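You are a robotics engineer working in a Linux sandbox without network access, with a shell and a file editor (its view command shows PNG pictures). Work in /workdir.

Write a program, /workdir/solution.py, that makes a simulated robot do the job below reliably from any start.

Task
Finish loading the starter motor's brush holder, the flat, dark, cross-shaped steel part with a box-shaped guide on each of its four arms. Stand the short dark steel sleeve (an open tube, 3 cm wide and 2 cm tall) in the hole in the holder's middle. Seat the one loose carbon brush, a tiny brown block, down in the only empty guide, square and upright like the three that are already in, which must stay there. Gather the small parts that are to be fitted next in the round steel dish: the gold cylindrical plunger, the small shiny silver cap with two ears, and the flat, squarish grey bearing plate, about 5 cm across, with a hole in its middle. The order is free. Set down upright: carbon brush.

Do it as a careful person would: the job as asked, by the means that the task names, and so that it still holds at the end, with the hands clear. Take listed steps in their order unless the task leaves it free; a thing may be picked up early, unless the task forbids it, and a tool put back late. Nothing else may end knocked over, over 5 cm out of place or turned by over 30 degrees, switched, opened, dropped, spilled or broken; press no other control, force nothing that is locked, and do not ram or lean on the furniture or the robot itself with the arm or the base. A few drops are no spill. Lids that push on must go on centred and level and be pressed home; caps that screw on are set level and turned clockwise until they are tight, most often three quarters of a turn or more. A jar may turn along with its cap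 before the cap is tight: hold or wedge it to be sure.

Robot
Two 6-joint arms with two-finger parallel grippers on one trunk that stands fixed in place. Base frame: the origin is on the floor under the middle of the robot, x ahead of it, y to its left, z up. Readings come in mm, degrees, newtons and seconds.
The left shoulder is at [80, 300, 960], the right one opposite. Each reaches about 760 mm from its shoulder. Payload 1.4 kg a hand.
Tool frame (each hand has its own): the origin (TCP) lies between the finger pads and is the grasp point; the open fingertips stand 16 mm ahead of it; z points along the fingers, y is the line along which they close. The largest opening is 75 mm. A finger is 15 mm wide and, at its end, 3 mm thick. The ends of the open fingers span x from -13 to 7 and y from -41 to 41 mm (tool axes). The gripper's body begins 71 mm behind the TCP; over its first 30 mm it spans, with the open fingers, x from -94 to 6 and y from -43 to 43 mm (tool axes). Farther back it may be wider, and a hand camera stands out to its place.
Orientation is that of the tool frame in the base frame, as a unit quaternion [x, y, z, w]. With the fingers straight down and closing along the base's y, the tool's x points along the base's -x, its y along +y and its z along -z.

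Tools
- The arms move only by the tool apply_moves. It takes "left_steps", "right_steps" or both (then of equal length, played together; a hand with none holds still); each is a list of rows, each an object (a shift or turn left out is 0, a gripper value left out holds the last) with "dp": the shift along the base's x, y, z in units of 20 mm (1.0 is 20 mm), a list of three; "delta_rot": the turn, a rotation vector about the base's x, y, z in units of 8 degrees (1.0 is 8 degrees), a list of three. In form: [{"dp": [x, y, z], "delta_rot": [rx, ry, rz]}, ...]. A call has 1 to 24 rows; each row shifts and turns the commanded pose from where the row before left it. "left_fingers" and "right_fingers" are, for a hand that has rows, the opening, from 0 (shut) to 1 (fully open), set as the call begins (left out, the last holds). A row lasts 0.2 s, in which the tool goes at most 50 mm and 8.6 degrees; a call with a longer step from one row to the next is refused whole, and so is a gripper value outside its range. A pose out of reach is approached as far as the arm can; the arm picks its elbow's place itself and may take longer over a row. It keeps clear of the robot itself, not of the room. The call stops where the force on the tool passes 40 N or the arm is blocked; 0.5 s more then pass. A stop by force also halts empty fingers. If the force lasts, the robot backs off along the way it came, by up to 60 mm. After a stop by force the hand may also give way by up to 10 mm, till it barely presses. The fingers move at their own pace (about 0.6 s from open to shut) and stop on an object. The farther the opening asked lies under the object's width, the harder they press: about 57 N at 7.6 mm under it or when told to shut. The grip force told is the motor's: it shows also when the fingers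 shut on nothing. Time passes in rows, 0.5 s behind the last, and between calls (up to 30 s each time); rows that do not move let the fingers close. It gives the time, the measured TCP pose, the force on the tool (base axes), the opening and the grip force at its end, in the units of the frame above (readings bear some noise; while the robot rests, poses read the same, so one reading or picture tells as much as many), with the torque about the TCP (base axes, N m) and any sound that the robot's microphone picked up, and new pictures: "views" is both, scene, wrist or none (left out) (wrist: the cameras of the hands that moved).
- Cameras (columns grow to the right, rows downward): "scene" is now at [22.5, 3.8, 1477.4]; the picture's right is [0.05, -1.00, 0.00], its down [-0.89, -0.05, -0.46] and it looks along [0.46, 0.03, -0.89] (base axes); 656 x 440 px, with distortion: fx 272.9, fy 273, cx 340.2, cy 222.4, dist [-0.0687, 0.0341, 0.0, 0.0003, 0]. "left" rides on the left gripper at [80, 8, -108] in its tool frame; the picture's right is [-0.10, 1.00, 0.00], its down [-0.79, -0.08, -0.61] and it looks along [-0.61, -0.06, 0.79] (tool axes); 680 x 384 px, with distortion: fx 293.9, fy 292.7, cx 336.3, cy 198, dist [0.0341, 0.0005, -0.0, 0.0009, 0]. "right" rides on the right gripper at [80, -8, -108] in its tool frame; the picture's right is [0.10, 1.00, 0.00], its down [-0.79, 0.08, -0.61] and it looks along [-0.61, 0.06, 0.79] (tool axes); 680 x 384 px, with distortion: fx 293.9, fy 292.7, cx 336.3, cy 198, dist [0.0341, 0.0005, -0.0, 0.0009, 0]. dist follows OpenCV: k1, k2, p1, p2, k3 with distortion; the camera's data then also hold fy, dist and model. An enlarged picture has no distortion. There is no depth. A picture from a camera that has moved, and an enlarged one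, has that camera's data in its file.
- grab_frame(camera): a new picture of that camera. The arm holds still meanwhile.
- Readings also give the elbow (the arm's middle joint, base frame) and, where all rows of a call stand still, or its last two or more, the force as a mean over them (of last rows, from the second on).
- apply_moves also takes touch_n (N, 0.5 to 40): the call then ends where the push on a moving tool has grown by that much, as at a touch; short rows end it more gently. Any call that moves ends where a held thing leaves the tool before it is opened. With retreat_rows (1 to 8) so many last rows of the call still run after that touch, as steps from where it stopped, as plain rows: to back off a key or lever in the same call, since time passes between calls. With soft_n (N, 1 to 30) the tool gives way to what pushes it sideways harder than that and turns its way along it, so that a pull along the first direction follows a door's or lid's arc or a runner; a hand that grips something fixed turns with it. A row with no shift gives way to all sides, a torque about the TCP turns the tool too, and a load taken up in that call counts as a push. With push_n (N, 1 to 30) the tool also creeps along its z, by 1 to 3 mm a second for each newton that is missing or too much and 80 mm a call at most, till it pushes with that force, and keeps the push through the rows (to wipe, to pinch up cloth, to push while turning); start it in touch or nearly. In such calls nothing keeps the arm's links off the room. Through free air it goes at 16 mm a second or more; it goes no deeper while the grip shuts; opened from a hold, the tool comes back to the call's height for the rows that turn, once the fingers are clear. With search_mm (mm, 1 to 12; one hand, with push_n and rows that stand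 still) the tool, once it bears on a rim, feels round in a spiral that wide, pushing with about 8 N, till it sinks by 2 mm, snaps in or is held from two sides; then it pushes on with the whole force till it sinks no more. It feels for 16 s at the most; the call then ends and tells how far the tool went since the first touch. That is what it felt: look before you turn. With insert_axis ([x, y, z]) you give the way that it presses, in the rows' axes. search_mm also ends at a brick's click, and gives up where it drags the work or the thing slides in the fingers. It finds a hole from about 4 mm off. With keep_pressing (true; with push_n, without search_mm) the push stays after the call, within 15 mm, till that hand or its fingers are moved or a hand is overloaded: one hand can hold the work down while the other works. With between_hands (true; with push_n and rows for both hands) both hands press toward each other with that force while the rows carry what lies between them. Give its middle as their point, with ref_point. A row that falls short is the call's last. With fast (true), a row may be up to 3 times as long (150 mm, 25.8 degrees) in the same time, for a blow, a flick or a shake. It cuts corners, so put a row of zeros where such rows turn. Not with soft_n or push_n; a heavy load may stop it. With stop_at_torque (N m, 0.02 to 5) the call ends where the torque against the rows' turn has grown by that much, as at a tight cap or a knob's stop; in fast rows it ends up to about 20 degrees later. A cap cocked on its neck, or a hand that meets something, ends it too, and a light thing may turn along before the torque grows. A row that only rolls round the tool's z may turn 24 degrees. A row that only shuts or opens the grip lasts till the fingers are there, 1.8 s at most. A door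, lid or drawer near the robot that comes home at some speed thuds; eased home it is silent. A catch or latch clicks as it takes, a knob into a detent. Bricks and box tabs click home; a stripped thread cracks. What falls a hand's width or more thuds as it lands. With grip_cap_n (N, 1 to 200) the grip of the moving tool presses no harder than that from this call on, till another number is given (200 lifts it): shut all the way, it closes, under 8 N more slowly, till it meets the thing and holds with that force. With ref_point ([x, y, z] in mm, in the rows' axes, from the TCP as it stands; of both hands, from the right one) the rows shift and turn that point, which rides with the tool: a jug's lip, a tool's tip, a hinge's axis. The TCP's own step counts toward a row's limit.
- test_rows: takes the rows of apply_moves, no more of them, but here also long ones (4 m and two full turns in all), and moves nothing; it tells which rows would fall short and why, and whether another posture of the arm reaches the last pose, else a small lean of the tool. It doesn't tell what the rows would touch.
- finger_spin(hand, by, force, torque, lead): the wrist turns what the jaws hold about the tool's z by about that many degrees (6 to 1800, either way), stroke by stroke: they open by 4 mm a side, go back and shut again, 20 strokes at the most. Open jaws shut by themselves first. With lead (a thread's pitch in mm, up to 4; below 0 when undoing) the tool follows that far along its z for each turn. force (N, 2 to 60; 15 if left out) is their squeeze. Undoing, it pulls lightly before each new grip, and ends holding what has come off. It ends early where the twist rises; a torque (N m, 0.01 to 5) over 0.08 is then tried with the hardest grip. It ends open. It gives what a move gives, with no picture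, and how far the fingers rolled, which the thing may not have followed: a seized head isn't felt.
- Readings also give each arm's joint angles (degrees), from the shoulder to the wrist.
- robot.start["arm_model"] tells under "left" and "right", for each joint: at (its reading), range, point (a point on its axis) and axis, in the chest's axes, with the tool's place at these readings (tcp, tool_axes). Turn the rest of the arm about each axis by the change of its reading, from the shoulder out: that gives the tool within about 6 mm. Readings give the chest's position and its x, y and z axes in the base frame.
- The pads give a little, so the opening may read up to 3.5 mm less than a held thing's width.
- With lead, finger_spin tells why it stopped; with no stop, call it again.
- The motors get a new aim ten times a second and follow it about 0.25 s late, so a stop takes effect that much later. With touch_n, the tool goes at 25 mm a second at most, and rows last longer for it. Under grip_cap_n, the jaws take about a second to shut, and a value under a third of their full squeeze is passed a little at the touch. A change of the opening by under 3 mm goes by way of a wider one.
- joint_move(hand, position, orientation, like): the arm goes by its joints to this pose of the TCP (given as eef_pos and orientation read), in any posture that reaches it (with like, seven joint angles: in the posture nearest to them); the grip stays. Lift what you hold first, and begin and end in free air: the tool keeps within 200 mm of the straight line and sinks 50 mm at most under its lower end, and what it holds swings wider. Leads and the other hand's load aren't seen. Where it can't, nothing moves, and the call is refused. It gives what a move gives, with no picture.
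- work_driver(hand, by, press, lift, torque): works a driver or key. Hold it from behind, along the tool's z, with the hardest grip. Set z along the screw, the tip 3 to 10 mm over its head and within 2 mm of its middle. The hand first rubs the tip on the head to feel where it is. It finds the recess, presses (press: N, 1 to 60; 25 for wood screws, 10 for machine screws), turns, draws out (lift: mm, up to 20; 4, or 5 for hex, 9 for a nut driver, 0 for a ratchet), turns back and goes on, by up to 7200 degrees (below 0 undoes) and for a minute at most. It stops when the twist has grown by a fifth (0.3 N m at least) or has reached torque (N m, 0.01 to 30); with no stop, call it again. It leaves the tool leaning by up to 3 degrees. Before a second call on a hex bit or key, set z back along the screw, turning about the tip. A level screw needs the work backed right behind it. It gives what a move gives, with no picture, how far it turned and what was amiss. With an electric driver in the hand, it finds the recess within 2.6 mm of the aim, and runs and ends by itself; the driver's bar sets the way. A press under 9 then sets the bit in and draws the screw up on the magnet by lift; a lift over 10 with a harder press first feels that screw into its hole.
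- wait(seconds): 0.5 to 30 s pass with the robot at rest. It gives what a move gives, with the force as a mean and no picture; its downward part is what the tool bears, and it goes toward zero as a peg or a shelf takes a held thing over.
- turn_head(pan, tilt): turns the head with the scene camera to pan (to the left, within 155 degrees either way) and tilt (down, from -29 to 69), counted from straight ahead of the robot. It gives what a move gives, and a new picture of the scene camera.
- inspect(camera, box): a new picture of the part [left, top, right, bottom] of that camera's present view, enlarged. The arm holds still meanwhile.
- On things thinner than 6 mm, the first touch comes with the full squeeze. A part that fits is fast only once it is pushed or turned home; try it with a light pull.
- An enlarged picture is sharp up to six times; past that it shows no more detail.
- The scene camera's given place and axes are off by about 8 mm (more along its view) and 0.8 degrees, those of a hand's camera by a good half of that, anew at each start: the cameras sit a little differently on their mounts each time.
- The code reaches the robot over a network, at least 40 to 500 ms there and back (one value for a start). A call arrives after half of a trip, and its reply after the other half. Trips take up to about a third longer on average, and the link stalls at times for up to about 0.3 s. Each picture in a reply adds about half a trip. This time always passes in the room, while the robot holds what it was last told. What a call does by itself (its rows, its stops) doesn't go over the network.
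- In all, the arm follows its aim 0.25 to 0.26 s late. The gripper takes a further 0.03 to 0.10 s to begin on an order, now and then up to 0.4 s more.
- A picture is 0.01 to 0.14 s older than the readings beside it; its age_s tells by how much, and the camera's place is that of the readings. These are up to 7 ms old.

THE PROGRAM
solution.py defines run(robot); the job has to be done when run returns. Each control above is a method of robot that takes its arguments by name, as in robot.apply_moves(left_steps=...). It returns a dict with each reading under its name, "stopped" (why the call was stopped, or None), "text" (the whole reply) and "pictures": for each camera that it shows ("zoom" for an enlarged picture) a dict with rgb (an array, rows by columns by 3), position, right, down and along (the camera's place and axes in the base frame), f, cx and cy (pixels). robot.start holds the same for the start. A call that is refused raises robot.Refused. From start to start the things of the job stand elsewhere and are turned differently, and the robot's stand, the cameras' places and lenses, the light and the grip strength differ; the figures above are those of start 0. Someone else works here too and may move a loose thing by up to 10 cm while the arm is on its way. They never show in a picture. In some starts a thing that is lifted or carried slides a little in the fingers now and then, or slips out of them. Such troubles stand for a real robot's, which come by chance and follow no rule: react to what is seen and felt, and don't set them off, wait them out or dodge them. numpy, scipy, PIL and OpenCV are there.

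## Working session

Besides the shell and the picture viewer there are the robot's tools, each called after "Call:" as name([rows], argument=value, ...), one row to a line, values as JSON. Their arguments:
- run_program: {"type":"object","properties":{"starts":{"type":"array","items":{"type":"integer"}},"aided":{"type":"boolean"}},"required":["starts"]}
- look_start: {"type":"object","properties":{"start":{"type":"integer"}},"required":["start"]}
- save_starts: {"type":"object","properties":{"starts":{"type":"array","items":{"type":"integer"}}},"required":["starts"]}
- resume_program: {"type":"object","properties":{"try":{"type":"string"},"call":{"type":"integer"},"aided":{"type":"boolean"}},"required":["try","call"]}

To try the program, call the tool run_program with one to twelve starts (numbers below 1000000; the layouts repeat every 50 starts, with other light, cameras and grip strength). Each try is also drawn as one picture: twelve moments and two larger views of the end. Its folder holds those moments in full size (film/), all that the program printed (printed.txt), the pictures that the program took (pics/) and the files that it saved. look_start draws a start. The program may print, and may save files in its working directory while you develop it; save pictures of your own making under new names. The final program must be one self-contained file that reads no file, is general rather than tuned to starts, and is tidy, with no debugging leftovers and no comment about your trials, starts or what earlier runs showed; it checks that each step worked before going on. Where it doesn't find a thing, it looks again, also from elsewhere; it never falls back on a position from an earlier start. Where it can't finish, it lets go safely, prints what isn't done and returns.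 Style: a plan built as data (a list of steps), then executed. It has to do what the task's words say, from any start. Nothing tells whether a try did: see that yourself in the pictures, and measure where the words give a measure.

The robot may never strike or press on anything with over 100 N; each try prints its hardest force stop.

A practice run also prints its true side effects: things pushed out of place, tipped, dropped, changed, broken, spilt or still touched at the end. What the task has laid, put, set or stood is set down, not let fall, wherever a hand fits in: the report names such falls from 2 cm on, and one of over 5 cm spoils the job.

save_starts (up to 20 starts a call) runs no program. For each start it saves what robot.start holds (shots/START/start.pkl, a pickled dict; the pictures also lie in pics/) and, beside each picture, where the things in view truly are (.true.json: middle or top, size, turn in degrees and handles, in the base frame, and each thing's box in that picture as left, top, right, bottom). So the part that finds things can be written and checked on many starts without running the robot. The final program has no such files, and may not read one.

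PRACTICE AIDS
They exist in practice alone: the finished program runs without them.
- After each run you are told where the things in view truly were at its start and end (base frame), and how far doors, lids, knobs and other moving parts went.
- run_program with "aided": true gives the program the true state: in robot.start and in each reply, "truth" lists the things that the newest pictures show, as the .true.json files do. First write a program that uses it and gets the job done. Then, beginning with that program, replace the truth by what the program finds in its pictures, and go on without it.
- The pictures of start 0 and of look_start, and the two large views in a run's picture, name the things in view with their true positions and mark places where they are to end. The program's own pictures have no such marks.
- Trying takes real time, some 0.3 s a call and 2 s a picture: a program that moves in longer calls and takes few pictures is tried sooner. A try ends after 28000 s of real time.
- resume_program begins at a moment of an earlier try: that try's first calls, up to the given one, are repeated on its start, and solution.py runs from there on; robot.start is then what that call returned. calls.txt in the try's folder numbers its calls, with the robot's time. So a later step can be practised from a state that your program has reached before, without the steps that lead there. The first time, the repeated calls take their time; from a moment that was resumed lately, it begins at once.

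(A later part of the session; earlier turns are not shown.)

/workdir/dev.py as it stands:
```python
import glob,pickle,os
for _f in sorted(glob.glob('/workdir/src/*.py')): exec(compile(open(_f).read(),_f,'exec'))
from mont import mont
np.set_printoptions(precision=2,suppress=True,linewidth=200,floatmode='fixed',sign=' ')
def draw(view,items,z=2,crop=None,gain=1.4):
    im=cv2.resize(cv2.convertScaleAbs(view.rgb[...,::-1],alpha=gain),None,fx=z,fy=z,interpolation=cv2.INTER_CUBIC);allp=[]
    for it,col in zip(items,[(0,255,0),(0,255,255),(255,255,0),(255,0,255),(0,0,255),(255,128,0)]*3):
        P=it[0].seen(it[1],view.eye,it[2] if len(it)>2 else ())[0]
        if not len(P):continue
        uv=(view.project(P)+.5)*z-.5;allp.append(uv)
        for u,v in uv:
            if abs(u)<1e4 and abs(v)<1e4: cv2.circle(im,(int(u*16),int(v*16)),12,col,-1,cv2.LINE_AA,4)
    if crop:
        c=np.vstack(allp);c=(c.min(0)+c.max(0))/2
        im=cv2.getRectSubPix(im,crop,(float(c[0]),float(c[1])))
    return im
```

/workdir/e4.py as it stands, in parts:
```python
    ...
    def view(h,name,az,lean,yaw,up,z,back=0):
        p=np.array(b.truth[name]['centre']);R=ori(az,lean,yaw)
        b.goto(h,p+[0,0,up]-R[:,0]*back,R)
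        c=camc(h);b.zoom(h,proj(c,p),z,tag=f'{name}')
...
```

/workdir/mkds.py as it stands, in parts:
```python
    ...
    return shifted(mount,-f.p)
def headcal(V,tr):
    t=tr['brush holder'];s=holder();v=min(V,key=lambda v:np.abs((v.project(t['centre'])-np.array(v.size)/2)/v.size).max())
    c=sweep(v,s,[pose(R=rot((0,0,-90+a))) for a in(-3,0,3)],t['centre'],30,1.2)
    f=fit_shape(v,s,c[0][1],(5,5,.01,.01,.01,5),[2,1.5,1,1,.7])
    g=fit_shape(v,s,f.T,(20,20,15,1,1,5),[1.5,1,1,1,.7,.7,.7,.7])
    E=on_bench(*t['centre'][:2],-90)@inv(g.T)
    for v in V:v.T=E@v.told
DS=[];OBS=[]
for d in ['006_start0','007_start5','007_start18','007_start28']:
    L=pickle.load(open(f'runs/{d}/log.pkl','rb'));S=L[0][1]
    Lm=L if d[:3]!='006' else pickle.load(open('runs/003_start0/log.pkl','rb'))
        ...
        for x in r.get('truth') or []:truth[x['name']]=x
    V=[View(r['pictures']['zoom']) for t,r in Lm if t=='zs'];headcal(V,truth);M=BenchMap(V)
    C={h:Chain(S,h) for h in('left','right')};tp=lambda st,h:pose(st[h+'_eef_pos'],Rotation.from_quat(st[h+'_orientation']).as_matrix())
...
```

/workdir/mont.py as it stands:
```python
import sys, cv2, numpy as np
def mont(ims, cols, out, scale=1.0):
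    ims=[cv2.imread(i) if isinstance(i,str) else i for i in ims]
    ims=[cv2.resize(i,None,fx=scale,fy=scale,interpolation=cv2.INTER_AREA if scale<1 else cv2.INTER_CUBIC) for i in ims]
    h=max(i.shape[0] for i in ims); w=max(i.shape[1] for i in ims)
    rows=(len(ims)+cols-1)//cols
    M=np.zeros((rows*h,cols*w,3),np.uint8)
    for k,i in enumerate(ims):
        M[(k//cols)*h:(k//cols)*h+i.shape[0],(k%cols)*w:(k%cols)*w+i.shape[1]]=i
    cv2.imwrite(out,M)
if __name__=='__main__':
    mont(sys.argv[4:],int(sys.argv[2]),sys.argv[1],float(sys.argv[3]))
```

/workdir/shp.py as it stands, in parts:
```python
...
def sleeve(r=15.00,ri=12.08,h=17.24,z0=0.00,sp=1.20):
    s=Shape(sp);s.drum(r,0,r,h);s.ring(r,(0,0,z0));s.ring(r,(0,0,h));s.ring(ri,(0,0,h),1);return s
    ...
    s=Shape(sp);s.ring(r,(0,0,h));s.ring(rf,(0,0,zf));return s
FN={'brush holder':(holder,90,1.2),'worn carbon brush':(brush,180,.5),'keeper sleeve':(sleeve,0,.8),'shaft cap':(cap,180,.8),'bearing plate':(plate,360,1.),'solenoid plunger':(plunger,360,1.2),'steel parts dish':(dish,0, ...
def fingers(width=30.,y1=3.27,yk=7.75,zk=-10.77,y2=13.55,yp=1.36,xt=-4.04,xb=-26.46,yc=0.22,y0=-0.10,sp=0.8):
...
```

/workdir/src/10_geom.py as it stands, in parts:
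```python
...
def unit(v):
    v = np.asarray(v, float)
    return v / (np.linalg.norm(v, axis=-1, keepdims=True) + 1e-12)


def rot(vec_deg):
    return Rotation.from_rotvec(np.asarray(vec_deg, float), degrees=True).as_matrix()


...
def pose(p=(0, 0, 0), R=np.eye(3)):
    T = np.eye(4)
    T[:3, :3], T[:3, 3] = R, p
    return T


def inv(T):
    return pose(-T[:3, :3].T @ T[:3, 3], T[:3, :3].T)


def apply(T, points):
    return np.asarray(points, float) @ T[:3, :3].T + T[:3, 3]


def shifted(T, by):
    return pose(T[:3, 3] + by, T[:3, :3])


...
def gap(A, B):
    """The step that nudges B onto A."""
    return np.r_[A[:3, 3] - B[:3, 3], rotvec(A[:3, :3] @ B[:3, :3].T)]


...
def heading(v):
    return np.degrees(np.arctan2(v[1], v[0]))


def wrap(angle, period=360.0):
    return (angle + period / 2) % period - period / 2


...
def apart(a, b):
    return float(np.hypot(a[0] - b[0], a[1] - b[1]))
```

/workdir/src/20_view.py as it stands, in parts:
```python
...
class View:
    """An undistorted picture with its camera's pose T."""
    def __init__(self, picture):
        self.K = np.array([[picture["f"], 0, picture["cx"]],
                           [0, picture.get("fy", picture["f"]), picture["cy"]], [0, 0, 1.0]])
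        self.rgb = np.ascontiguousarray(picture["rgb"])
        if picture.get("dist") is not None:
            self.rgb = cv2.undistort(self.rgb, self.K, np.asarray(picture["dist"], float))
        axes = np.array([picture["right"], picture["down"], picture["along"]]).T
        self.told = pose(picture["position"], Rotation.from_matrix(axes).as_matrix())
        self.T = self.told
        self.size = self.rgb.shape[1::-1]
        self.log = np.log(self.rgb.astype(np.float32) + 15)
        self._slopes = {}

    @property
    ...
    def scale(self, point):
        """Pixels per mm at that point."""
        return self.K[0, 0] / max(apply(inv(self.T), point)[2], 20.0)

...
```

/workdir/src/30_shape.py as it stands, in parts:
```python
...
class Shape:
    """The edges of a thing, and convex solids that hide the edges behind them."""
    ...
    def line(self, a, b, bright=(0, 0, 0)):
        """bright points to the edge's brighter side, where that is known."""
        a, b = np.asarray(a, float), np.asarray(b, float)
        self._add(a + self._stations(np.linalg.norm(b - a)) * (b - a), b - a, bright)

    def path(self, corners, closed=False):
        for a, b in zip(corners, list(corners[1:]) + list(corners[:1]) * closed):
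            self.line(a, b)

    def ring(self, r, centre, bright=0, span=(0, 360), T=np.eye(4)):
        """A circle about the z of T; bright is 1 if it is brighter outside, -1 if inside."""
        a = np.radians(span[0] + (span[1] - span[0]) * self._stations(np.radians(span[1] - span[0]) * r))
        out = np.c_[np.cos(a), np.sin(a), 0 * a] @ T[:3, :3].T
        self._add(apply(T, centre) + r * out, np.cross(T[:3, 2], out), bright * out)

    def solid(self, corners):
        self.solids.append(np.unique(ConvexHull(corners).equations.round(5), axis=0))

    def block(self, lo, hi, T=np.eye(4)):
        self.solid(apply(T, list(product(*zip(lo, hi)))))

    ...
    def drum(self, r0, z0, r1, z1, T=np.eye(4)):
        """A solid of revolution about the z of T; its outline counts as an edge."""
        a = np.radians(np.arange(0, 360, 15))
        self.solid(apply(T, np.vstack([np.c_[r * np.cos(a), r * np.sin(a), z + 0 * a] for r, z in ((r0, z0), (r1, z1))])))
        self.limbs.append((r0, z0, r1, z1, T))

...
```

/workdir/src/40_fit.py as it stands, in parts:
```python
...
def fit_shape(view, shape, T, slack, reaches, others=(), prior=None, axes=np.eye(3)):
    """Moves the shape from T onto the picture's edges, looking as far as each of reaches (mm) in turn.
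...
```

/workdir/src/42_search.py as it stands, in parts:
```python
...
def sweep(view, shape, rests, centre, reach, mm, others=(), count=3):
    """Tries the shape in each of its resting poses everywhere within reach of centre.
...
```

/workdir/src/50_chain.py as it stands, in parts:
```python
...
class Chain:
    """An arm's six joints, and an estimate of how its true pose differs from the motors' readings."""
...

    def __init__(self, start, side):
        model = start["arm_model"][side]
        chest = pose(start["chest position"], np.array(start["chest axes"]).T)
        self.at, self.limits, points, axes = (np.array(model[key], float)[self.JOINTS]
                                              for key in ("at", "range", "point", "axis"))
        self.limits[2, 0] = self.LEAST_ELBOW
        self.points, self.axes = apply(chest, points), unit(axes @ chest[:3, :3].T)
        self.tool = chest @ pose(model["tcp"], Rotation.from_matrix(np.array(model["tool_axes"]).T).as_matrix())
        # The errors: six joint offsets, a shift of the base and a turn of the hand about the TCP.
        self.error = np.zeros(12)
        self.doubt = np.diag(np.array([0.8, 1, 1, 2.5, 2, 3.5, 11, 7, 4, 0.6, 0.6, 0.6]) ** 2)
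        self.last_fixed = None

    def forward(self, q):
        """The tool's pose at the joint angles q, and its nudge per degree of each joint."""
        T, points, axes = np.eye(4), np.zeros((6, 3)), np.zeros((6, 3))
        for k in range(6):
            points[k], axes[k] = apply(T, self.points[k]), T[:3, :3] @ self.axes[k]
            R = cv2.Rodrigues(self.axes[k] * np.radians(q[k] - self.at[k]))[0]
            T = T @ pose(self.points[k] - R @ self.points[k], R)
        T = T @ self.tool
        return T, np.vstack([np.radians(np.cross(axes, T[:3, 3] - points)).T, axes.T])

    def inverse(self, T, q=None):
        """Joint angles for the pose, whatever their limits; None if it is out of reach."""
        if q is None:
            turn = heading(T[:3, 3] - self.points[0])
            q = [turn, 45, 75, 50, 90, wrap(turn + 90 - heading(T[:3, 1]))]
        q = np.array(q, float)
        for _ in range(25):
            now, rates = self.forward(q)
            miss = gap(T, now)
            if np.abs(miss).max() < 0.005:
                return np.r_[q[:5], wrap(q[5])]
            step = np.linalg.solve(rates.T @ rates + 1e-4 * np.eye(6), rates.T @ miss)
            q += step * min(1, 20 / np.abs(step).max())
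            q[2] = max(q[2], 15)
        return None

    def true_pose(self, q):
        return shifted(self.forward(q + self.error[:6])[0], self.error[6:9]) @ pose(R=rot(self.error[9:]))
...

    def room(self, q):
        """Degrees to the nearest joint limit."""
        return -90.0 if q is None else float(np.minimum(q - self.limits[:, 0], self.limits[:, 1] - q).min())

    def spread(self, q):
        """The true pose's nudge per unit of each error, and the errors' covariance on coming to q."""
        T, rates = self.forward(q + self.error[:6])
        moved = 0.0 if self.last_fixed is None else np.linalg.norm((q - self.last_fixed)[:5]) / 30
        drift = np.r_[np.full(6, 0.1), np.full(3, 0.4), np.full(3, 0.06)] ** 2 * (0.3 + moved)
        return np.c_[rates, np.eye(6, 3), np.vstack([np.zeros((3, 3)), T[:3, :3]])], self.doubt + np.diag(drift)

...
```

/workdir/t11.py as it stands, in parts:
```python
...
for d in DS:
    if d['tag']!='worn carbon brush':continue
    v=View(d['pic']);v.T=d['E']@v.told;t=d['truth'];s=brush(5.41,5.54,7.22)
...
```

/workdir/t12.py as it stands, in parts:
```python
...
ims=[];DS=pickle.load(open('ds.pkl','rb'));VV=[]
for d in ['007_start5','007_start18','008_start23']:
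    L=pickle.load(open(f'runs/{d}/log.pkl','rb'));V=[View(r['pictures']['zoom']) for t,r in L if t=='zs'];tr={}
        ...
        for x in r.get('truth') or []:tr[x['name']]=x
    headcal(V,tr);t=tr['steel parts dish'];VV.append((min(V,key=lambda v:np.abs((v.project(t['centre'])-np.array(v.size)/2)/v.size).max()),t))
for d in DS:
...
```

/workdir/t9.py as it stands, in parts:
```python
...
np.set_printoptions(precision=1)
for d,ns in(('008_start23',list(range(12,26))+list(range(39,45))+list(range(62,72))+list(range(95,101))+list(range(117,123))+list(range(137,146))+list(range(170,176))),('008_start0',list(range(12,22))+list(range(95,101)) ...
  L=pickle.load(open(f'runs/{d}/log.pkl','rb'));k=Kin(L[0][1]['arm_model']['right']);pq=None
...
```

View /workdir/v/m1.png

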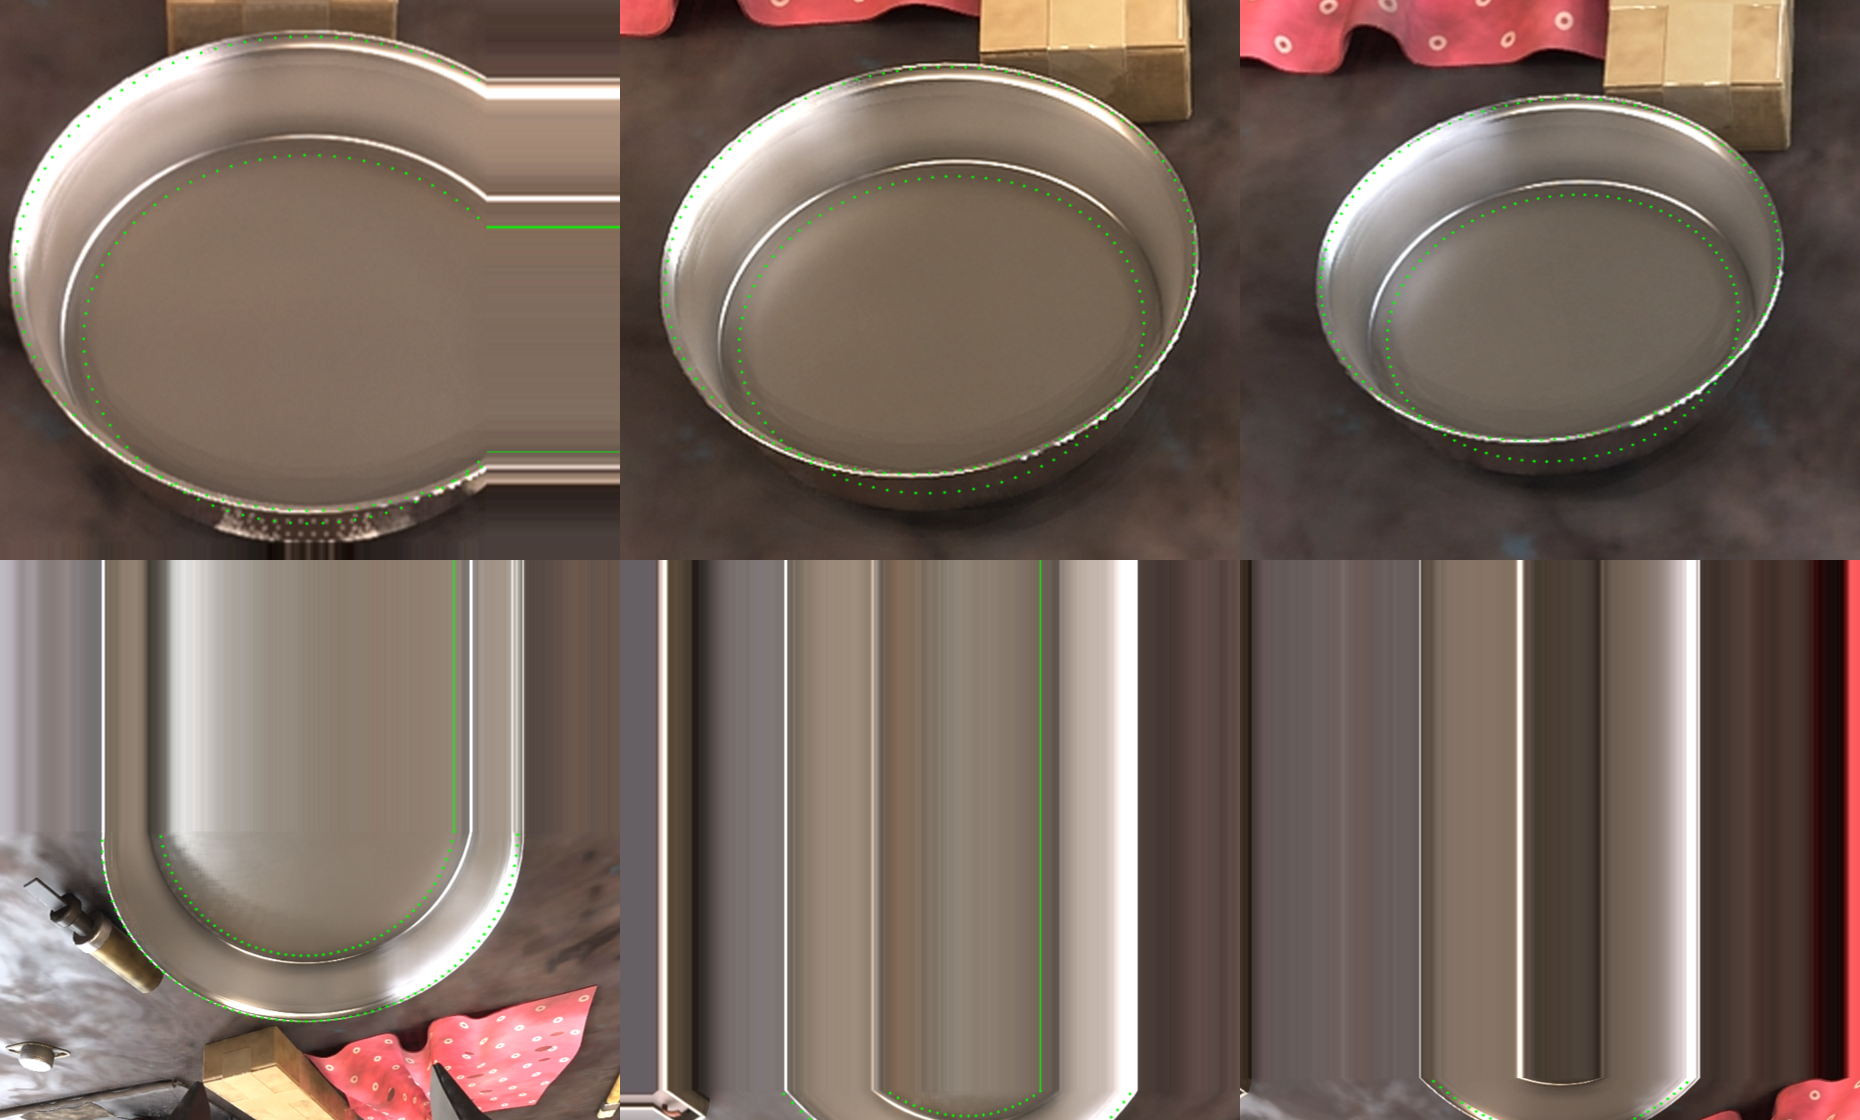

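```bash
cd /workdir && cat > src/44_parts.py <<'E'


# ---------------------------------------------------------------- the things of the job (mm, origin under the middle)

RIM_Z, GUIDE_FLOOR_Z, GUIDE_RADIUS, DISH_FLOOR_Z = 13.0, 3.0, 26.0, 13.0
PIGTAIL = np.array([(3.1, 0.6, 8.6), (2.8, 0.9, 10.2), (2.1, 1.5, 11.2), (1.2, 2.1, 11.7), (0.2, 2.7, 11.9),
                    (-1.0, 3.2, 11.9), (-2.2, 3.5, 11.9)])
RED, YELLOW, BRIGHT = np.array([1, -0.5, -0.5]), np.array([0.5, 0.5, -1]), np.full(3, 1 / 3)


def spin(degrees):
    return pose(R=rot((0, 0, degrees)))


def circle(r, z, count=12):
    return np.array([apply(spin(a), (r, 0, z)) for a in np.arange(count) * 360 / count])


def holder_shape():
    shape, floor = Shape(1.2), 3.5
    near, back, far, inner, outer = 15.7, 35.4, 37.0, 7.0, 8.57
    for T in map(spin, (0, 90, 180, 270)):
        def edge(a, b, bright=(0, 0, 0)):
            shape.line(apply(T, a), apply(T, b), apply(T, bright))

        shape.block((back, -outer, 0), (far, outer, RIM_Z), T)
        edge((far, -outer, RIM_Z), (far, outer, RIM_Z), (-1, 0, 0))
        edge((back, -inner, RIM_Z), (back, inner, RIM_Z), (1, 0, 0))
        edge((far, -outer, floor), (far, outer, floor))
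        for s in (-1, 1):
            shape.block((near, s * inner, 0), (far, s * outer, RIM_Z), T)
            edge((near, s * outer, RIM_Z), (far, s * outer, RIM_Z), (0, -s, 0))
            edge((near, s * inner, RIM_Z), (back, s * inner, RIM_Z), (0, s, 0))
            edge((near, s * outer, floor), (far, s * outer, floor))
            for x in (near, far):
                edge((x, s * outer, floor), (x, s * outer, RIM_Z))
        shape.ring(2.15, (18.1, 18.1, 4.4), -1, T=T)
        shape.ring(16.7, (0, 0, floor), span=(32, 58), T=T)
        shape.ring(33.0, (0, 0, 2.5), span=(17, 73), T=T)
    return shape


def brush_shape():
    shape = Shape(0.6)
    shape.box((-5.4, -5.5, 0.3), (5.4, 5.5, 7.5))
    return shape


def sleeve_shape():
    shape = Shape(1.2)
    shape.drum(15.35, 0.6, 15.35, 17.5)
    for z in (0.6, 17.5):
        shape.ring(15.35, (0, 0, z))
        shape.ring(12.35, (0, 0, z), 1)
    return shape


def cap_shape():
    shape, flange, corner = Shape(1.0), 1.5, 61.0
    shape.drum(10.9, flange, 10.9, 11.6)
    shape.drum(10.9, 11.6, 9.4, 13.1)
    shape.ring(10.9, (0, 0, flange))
    shape.ring(10.9, (0, 0, 11.6), -1)
    shape.ring(9.4, (0, 0, 13.1))
    for T in map(spin, (0, 180)):
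        shape.ring(1.8, (17.5, 0, flange), 1, T=T)
        shape.ring(4.45, (17.5, 0, flange), span=(-corner, corner), T=T)
        shape.ring(12.95, (0, 0, flange), span=(corner, 180 - corner), T=T)
        for out in (rot((0, 0, corner))[:, 0], rot((0, 0, -corner))[:, 0]):
            shape.line(apply(T, 12.95 * out + flange * UP), apply(T, 4.45 * out + (17.5, 0, flange)))
    return shape


def plate_shape():
    shape, top = Shape(1.3), 2.9
    outline = [(-24.4, -16), (-22.7, -19.8), (-18.6, -21.5), (18.6, -21.5), (22.7, -19.8), (24.4, -16), (24.4, 11.2),
               (21.8, 16), (14.7, 20.6), (11.7, 21.5), (-18.6, 21.5), (-22.7, 19.8), (-24.4, 16)]
    shape.path([(x, y, top) for x, y in outline], closed=True)
    for r, z, bright in ((15.9, top, 0), (13.5, 5.5, 0), (9.0, 5.5, 0), (6.2, 4.1, 1)):
        shape.ring(r, (1.5, 2.5, z), bright)
    for x, y in ((-19.3, 13.5), (-17.6, -14.5), (15.5, -15.5)):
        shape.ring(1.6, (x, y, top), 1)
    shape.box((-24.5, -4.2, top), (-22.6, 15.0, 9.0))
    return shape


def plunger_shape():
    shape, axis = Shape(1.3), pose((0, 0, 9.6), rot((0, 90, 0)))
    for r, a, b in ((9.4, -0.9, 35.6), (9.9, -6.7, -0.9), (4.8, -15.8, -6.7), (7.7, -20.5, -15.8)):
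        shape.drum(r, a, r, b, axis)
        shape.ring(r, (0, 0, a), T=axis)
        shape.ring(r, (0, 0, b), T=axis)
    shape.box((-35.8, -4.1, 8.7), (-20.5, 4.1, 10.5))
    return shape


def dish_shape():
    shape = Shape(4.0)
    shape.ring(74.0, (0, 0, 41.5))
    shape.ring(63.0, (0, 0, 13.0))
    for T in map(spin, range(0, 360, 20)):
        shape.solid(apply(T, [(r + d, s * r * 0.176, z) for r, z in ((63.5, 5), (71, 40)) for d in (0, 1) for s in (-1, 1)]))
    return shape


def finger_shape(opening):
    """The fingers' outlines, in the tool frame."""
    shape = Shape(0.8)
    for s in (-1, 1):
        def at(*corners):
            return [(x, s * (opening / 2 + y), z) for x, y, z in corners]

        for _ in range(3):
            shape.path(at((7, 0.2, 16), (7, 2.6, 16)))
        shape.path(at((7, 3.27, 14), (7, 7.75, -10.8), (7, 13.55, -25)))
        shape.path(at((7, -0.1, 15), (7, 1.36, -20)))
        if opening > 25:
            shape.path(at((6, -0.1, 16), (-4, -0.1, 16), (-26.5, 0.2, -10)))
    return shape


@dataclass(eq=False)
class Kind:
    """How a thing looks and lies."""
    name: str
    shape: Shape
    radius: float
    height: float
    grain: float            # mm per cell of the search for it
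    headings: range
    mark: tuple = None      # points on it, a colour, and by how much they stand out from the bench in that colour

    def rests(self):
        return [spin(a) for a in self.headings]

    def tint(self, view, T):
        """How far (0 to 1) the picture shows the thing's telltale colour."""
        if self.mark is None:
            return 1.0
        points, colour, contrast = self.mark
        return float(np.clip(np.nan_to_num((view.colour(apply(T, points)) - view.bench) @ colour / contrast), 0, 1))


HOLDER = Kind("brush holder", holder_shape(), 38, 17, 1.3, range(0, 90, 6))
BRUSH = Kind("carbon brush", brush_shape(), 8, 14, 0.6, range(0, 360, 15), (PIGTAIL, RED, 0.45))
SLEEVE = Kind("sleeve", sleeve_shape(), 15.5, 18, 0.9, range(1), (circle(5, 17), -BRIGHT, 0.3))
CAP = Kind("cap", cap_shape(), 22, 13, 0.9, range(0, 180, 15), (circle(5, 13), BRIGHT, 0.6))
PLATE = Kind("bearing plate", plate_shape(), 32, 9, 1.1, range(0, 360, 8))
PLUNGER = Kind("plunger", plunger_shape(), 37, 19.5, 1.3, range(0, 360, 6), ([(x, 0, 12) for x in range(5, 32, 4)], YELLOW, 0.4))
DISH = Kind("dish", dish_shape(), 75, 42, 2.5, range(1))
KINDS = (HOLDER, DISH, PLUNGER, PLATE, CAP, SLEEVE, BRUSH)


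def recognise(view, kind, centre, reach, slack=0.3, rests=None, others=(), count=4):
    """Fits of the kind within reach of centre, the best first; slack (mm) is the doubt about the bench's height."""
    fits = []
    mm = max(kind.grain, 0.9 / view.scale([*centre[:2], BENCH_Z]))
    for _, T in sweep(view, kind.shape, rests or kind.rests(), centre, reach, mm, others, count):
        fit = fit_shape(view, kind.shape, T, (5, 5, slack, 0.3, 0.3, 8), mm * np.array([1.6, 1.2, 1, 0.7, 0.5]), others)
        fit.tint = kind.tint(view, fit.T)
        fits.append(fit)
    return sorted(fits, key=lambda fit: -fit.score * fit.tint)
E
python3 - <<'E'
s=open('/workdir/src/20_view.py').read()
s=s.replace("        self._slopes = {}\n","        self.bench = np.median(self.log[::6, ::6], (0, 1))\n        self._slopes = {}\n")
open('/workdir/src/20_view.py','w').write(s)
E
cat > t13.py <<'E'
from dev import *
import sys
src=open('mkds.py').read();holder=holder_shape;exec(src[src.index('def headcal'):src.index('DS=[]')])
NM=dict(zip(KINDS,['brush holder','steel parts dish','solenoid plunger','bearing plate','shaft cap','keeper sleeve','worn carbon brush']))
for d in ['008_start0','007_start5','007_start18','007_start28','008_start23']:
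    L=pickle.load(open(f'runs/{d}/log.pkl','rb'));V=[View(r['pictures']['zoom']) for t,r in L if t=='zs'];tr={}
    for t,r in L[::-1]:
        for x in r.get('truth') or []:tr[x['name']]=x
    headcal(V,tr);print(d)
    C=[(x,y) for x,ys in((390,(-375,-125,125,375)),(590,(-400,-133,133,400))) for y in ys]
    for k in KINDS:
        t=time.time();F=[]
        for v,c in zip(V,C):
            for dx,dy in product((-50,50),(-65,65)):F+=recognise(v,k,(c[0]+dx,c[1]+dy),70,count=4 if k is BRUSH else 2)
        F.sort(key=lambda f:-f.score*f.tint);c=tr[NM[k]]['centre']
        g=[f for f in F if apart(f.p,c)<6];b=[f for f in F if apart(f.p,c)>12]
        S=lambda f:f'{f.score:.2f}*{f.tint:.2f} L{f.shown:.0f}'
        print(f'  {k.name:14s}',S(g[0])+f' {g[0].p[:2]-c[:2]} yaw{wrap(g[0].yaw-tr[NM[k]]["yaw"]):.0f}' if g else 'MISS','|',*[S(f)+f' @{f.p[0]:.0f},{f.p[1]:.0f}' for f in b[:2]],f'{time.time()-t:.1f}s')
E
python3 t13.py
```

```text
008_start0
  brush holder   0.67*1.00 L893 [-0.15 -0.07] yaw180 | 0.18*1.00 L898 @673,40 0.18*1.00 L896 @665,40 6.1s
  dish           0.60*1.00 L580 [-1.17  0.29] yaw-175 | 0.19*1.00 L692 @682,-32 0.19*1.00 L608 @698,-176 2.6s
  plunger        0.55*0.71 L404 [-0.23  0.20] yaw0 | 0.21*0.72 L372 @270,-255 0.20*0.59 L495 @704,94 11.8s
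  bearing plate  0.66*1.00 L542 [ 0.60  1.02] yaw0 | 0.28*1.00 L542 @367,-17 0.26*1.00 L563 @362,-21 7.4s
  cap            0.54*0.79 L288 [ 0.07 -0.06] yaw-30 | 0.14*0.89 L289 @665,286 0.13*0.78 L288 @659,209 3.3s
  sleeve         0.77*1.00 L260 [ 0.26  0.04] yaw175 | 0.30*0.65 L260 @337,318 0.16*1.00 L260 @625,109 1.2s
  carbon brush   0.52*0.88 L89 [ 0.16 -0.51] yaw2 | 0.50*0.78 L89 @497,-99 0.49*0.71 L89 @446,-99 11.1s
007_start5
  brush holder   0.71*1.00 L618 [-0.14  0.01] yaw180 | 0.19*1.00 L824 @498,-122 0.19*1.00 L892 @498,-122 5.8s
  dish           0.78*1.00 L204 [-0.43 -1.02] yaw-180 | 0.21*1.00 L432 @667,-268 0.18*1.00 L532 @697,-226 2.4s
  plunger        0.51*0.77 L394 [ 0.25  0.42] yaw-0 | 0.23*0.77 L390 @351,93 0.19*0.91 L370 @702,501 11.3s
  bearing plate  0.68*1.00 L541 [ 1.24  0.25] yaw-0 | 0.21*1.00 L542 @339,-40 0.20*1.00 L545 @657,4 8.6s
  cap            0.50*0.89 L287 [-0.11 -0.11] yaw149 | 0.27*1.00 L289 @677,494 0.25*1.00 L283 @677,494 4.0s
  sleeve         0.72*1.00 L259 [ 0.35 -0.11] yaw110 | 0.35*1.00 L260 @393,241 0.35*1.00 L260 @393,241 1.7s
  carbon brush   0.55*1.00 L88 [-0.26  0.10] yaw1 | 0.44*1.00 L104 @697,516 0.44*1.00 L104 @697,516 12.1s
007_start18
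  brush holder   0.71*1.00 L892 [-0.00 -0.01] yaw180 | 0.19*1.00 L894 @693,39 0.19*1.00 L895 @685,39 4.8s
  dish           0.66*1.00 L708 [-0.23  1.09] yaw90 | 0.27*1.00 L356 @711,-395 0.22*1.00 L352 @712,-397 2.3s
  plunger        0.58*0.69 L367 [ 0.55  0.46] yaw1 | 0.25*0.70 L387 @460,135 0.29*0.56 L495 @293,-370 10.4s
  bearing plate  0.62*1.00 L555 [-0.90 -0.15] yaw0 | 0.24*1.00 L559 @421,-29 0.23*1.00 L542 @424,-24 7.2s
  cap            0.50*0.85 L274 [ 0.29 -0.25] yaw150 | 0.11*1.00 L266 @269,-260 0.13*0.77 L288 @708,208 3.2s
  sleeve         0.76*1.00 L259 [ 0.35  0.19] yaw71 | 0.30*0.91 L260 @501,347 0.29*0.75 L260 @501,347 1.1s
  carbon brush   0.61*1.00 L94 [ 0.31 -0.86] yaw-3 | 0.53*1.00 L89 @548,-100 0.51*0.81 L89 @497,-99 9.5s
007_start28
  brush holder   0.68*1.00 L892 [ 0.01  0.01] yaw90 | 0.18*1.00 L900 @695,40 0.18*1.00 L907 @291,-347 4.6s
  dish           0.59*1.00 L708 [ 0.25  1.28] yaw90 | 0.20*1.00 L424 @711,-225 0.20*1.00 L468 @710,-394 2.8s
  plunger        0.46*0.80 L406 [ 0.47  0.36] yaw-1 | 0.25*0.81 L406 @429,129 0.25*0.81 L406 @429,129 9.6s
  bearing plate  0.60*1.00 L559 [ 0.15  1.56] yaw0 | 0.25*1.00 L560 @453,-65 0.23*1.00 L542 @456,-61 6.3s
  cap            0.47*0.69 L277 [ 0.87  0.24] yaw151 | 0.12*0.80 L287 @712,211 0.09*1.00 L257 @271,-257 2.6s
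  sleeve         0.75*1.00 L260 [ 0.30 -0.06] yaw80 | 0.17*1.00 L260 @302,-335 0.16*1.00 L260 @704,-334 1.0s
  carbon brush   0.42*1.00 L88 [-0.84 -0.45] yaw-2 | 0.52*0.91 L89 @548,-100 0.52*0.79 L89 @496,-99 9.7s
008_start23
  brush holder   0.70*1.00 L904 [-0.00 -0.00] yaw90 | 0.16*1.00 L907 @570,2 0.16*1.00 L907 @570,2 4.8s
  dish           0.61*1.00 L700 [-0.09  1.43] yaw90 | 0.14*1.00 L700 @611,138 0.14*1.00 L700 @611,138 1.8s
  plunger        0.49*0.87 L411 [ 0.49 -0.21] yaw-0 | 0.28*0.87 L404 @510,100 0.27*0.84 L404 @510,100 9.5s
  bearing plate  0.54*1.00 L541 [-0.68  0.74] yaw0 | 0.21*1.00 L558 @475,-65 0.21*1.00 L542 @480,-60 6.3s
  cap            0.58*0.92 L288 [ 0.25  0.08] yaw-32 | 0.16*0.63 L282 @632,223 0.10*1.00 L297 @308,-232 2.3s
  sleeve         0.74*1.00 L260 [ 0.45 -0.01] yaw-30 | 0.20*1.00 L260 @389,-421 0.17*1.00 L260 @371,-347 0.8s
  carbon brush   0.46*0.75 L88 [-0.35 -0.41] yaw2 | 0.54*0.80 L92 @598,-49 0.54*0.80 L92 @598,-49 9.1s
```

```bash
cd /workdir
python3 - <<'E'
s=open('/workdir/src/50_chain.py').read()
a=s.index('    def __init__');b=s.index('    def room')
s=s[:a]+'''    def __init__(self, start, side):
        model = start["arm_model"][side]
        chest = pose(start["chest position"], np.array(start["chest axes"]).T)
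        self.at, self.limits, points, axes = (np.array(model[key], float)[self.JOINTS]
                                              for key in ("at", "range", "point", "axis"))
        self.limits[2, 0] = self.LEAST_ELBOW
        self.points, self.axes = apply(chest, points), unit(axes @ chest[:3, :3].T)
        self.tool = chest @ pose(model["tcp"], Rotation.from_matrix(np.array(model["tool_axes"]).T).as_matrix())
        square = np.r_[0, self.at[1:4], 90, 0]
        self.at, (self.tool, self.points, self.axes) = square, self.posed(square)
        self.wrist = self.points[5] + self.axes[5] * ((self.points[4] - self.points[5]) @ self.axes[5])
        self.wrist_frame = Rotation.from_matrix(self.axes[3:].T * (1, 1, -1)).as_matrix()
        # The errors: six joint offsets, a shift of the base and a turn of the hand about the TCP.
        self.error = np.zeros(12)
        self.doubt = np.diag(np.array([1, 1, 1, 2.5, 2, 3.5, 12, 10, 4, 0.6, 0.6, 0.6]) ** 2)
        self.last_fixed = None

    def posed(self, q):
        """The tool's pose, and each joint's point and axis, at the joint angles q."""
        T, points, axes = np.eye(4), np.zeros((6, 3)), np.zeros((6, 3))
        for k in range(6):
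            points[k], axes[k] = apply(T, self.points[k]), T[:3, :3] @ self.axes[k]
            R = rot(self.axes[k] * (q[k] - self.at[k]))
            T = T @ pose(self.points[k] - R @ self.points[k], R)
        return T @ self.tool, points, axes

    def forward(self, q):
        return self.posed(q)[0]

    def inverse(self, T):
        """Joint angles for the pose, whatever their limits; None if it is out of reach."""
        move = T @ inv(self.tool)
        out = apply(move, self.wrist) - self.points[0]
        turn = heading(out) - heading(self.wrist - self.points[0])
        M = self.wrist_frame.T @ rot((0, 0, -turn)) @ move[:3, :3] @ self.wrist_frame
        pitch, swing, roll = np.arctan2(-M[1, 2], M[2, 2]), np.arcsin(M[0, 2]), np.arctan2(M[0, 1], M[0, 0])
        shoulder, elbow, fore, wrist, target = (p[2] + 1j * np.hypot(p[0], p[1]) * np.sign(p[0] if k < 4 else 1) for k, p in
                                                enumerate([*(self.points[1:4] - self.points[0]), self.wrist - self.points[0], out]))
        upper, lower, span = elbow - shoulder, fore - elbow, target - shoulder - (wrist - fore) * np.exp(1j * pitch)
        cosine = (abs(span) ** 2 - abs(upper) ** 2 - abs(lower) ** 2) / (2 * abs(upper * lower))
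        if abs(cosine) > 1:
            return None
        bend = np.arccos(cosine) - np.angle(lower / upper)
        lift = np.angle(span / (upper + lower * np.exp(1j * bend)))
        return self.at + np.r_[turn, np.degrees([lift, bend, pitch - lift - bend, swing, roll])]

    def true_pose(self, q):
        return shifted(self.forward(q + self.error[:6]), self.error[6:9]) @ pose(R=rot(self.error[9:]))

    def solve(self, T):
        """The readings at which the tool truly stands at T; None if it is out of reach."""
        q = self.inverse(shifted(T, -self.error[6:9]) @ pose(R=rot(-self.error[9:])))
        return None if q is None else q - self.error[:6]

'''+s[b:]
s=s.replace('''        T, rates = self.forward(q + self.error[:6])
''','''        T, points, axes = self.posed(q + self.error[:6])
        rates = np.vstack([np.radians(np.cross(axes, T[:3, 3] - points)).T, axes.T])
''')
s=s.replace('''        shoulder, elbow, fore, wrist, target = (p[2] + 1j * np.hypot(p[0], p[1]) * np.sign(p[0] if k < 4 else 1) for k, p in
                                                enumerate([*(self.points[1:4] - self.points[0]), self.wrist - self.points[0], out]))
''','''        shoulder, elbow, fore, wrist = (np.vstack([self.points[1:4], self.wrist]) - self.points[0]) @ (1j, 0, 1)
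        target = rot((0, 0, -turn)) @ out @ (1j, 0, 1)
''')
open('/workdir/src/50_chain.py','w').write(s)
s=open('/workdir/src/10_geom.py').read()
s=s.replace("return Rotation.from_rotvec(np.asarray(vec_deg, float), degrees=True).as_matrix()","return cv2.Rodrigues(np.radians(np.asarray(vec_deg, float)))[0]")
open('/workdir/src/10_geom.py','w').write(s)
E
cat > t14.py <<'E'
from dev import *
rng=np.random.default_rng(0)
for s in(0,3,17):
  S=pickle.load(open(f'shots/{s}/start.pkl','rb'))
  for h in('left','right'):
    c=Chain(S,h);e=[];t=time.time()
    for _ in range(200):
        q=rng.uniform([-60,0,42,-30,30,-115],[60,70,130,88,150,115]);e.append(c.inverse(c.forward(q))-q)
    T=pose(S[h+'_eef_pos'],Rotation.from_quat(S[h+'_orientation']).as_matrix())
    print(np.abs(e).max(0),np.percentile(np.abs(e),90,axis=0),c.inverse(T)-np.array(S[h+'_joint angles'])[c.JOINTS],gap(c.forward(c.inverse(T)),T)[:3],round(time.time()-t,2))
E
python3 t14.py
```

```text
[ 118.56    0.01    0.02    0.03    0.01    0.02] [ 104.87    0.00    0.01    0.01    0.00    0.01] [ 0.47  0.06 -0.06  0.01  0.04  0.02] [-0.01 -1.49  0.00] 0.05
[ 0.00  0.01  0.01  0.01  0.00  0.01] [ 0.00  0.00  0.01  0.01  0.00  0.00] [-0.03  0.02  0.02 -0.08  0.05 -0.06] [ 0.00 -0.00 -0.00] 0.05
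[ 119.75    0.01    0.02    0.02    0.01    0.01] [ 108.39    0.01    0.01    0.01    0.01    0.01] [-0.64 -0.01 -0.03  0.03 -0.02  0.08] [ 0.00  3.98 -0.00] 0.06
[ 0.00  0.00  0.01  0.01  0.01  0.01] [ 0.00  0.00  0.00  0.00  0.00  0.00] [-0.04  0.01 -0.12  0.02 -0.06 -0.07] [ 0.00  0.00 -0.00] 0.07
[ 119.98    0.00    0.01    0.01    0.00    0.01] [ 102.80    0.00    0.00    0.00    0.00    0.00] [-45.97  -0.01  -0.06  -0.00   0.01  -0.00] [  12.21  184.60    0.00] 0.07
[ 0.00  0.01  0.01  0.02  0.01  0.01] [ 0.00  0.00  0.01  0.01  0.00  0.01] [ 0.00  0.14 -0.11  0.12  0.05  0.03] [-0.00  0.00 -0.00] 0.06
```

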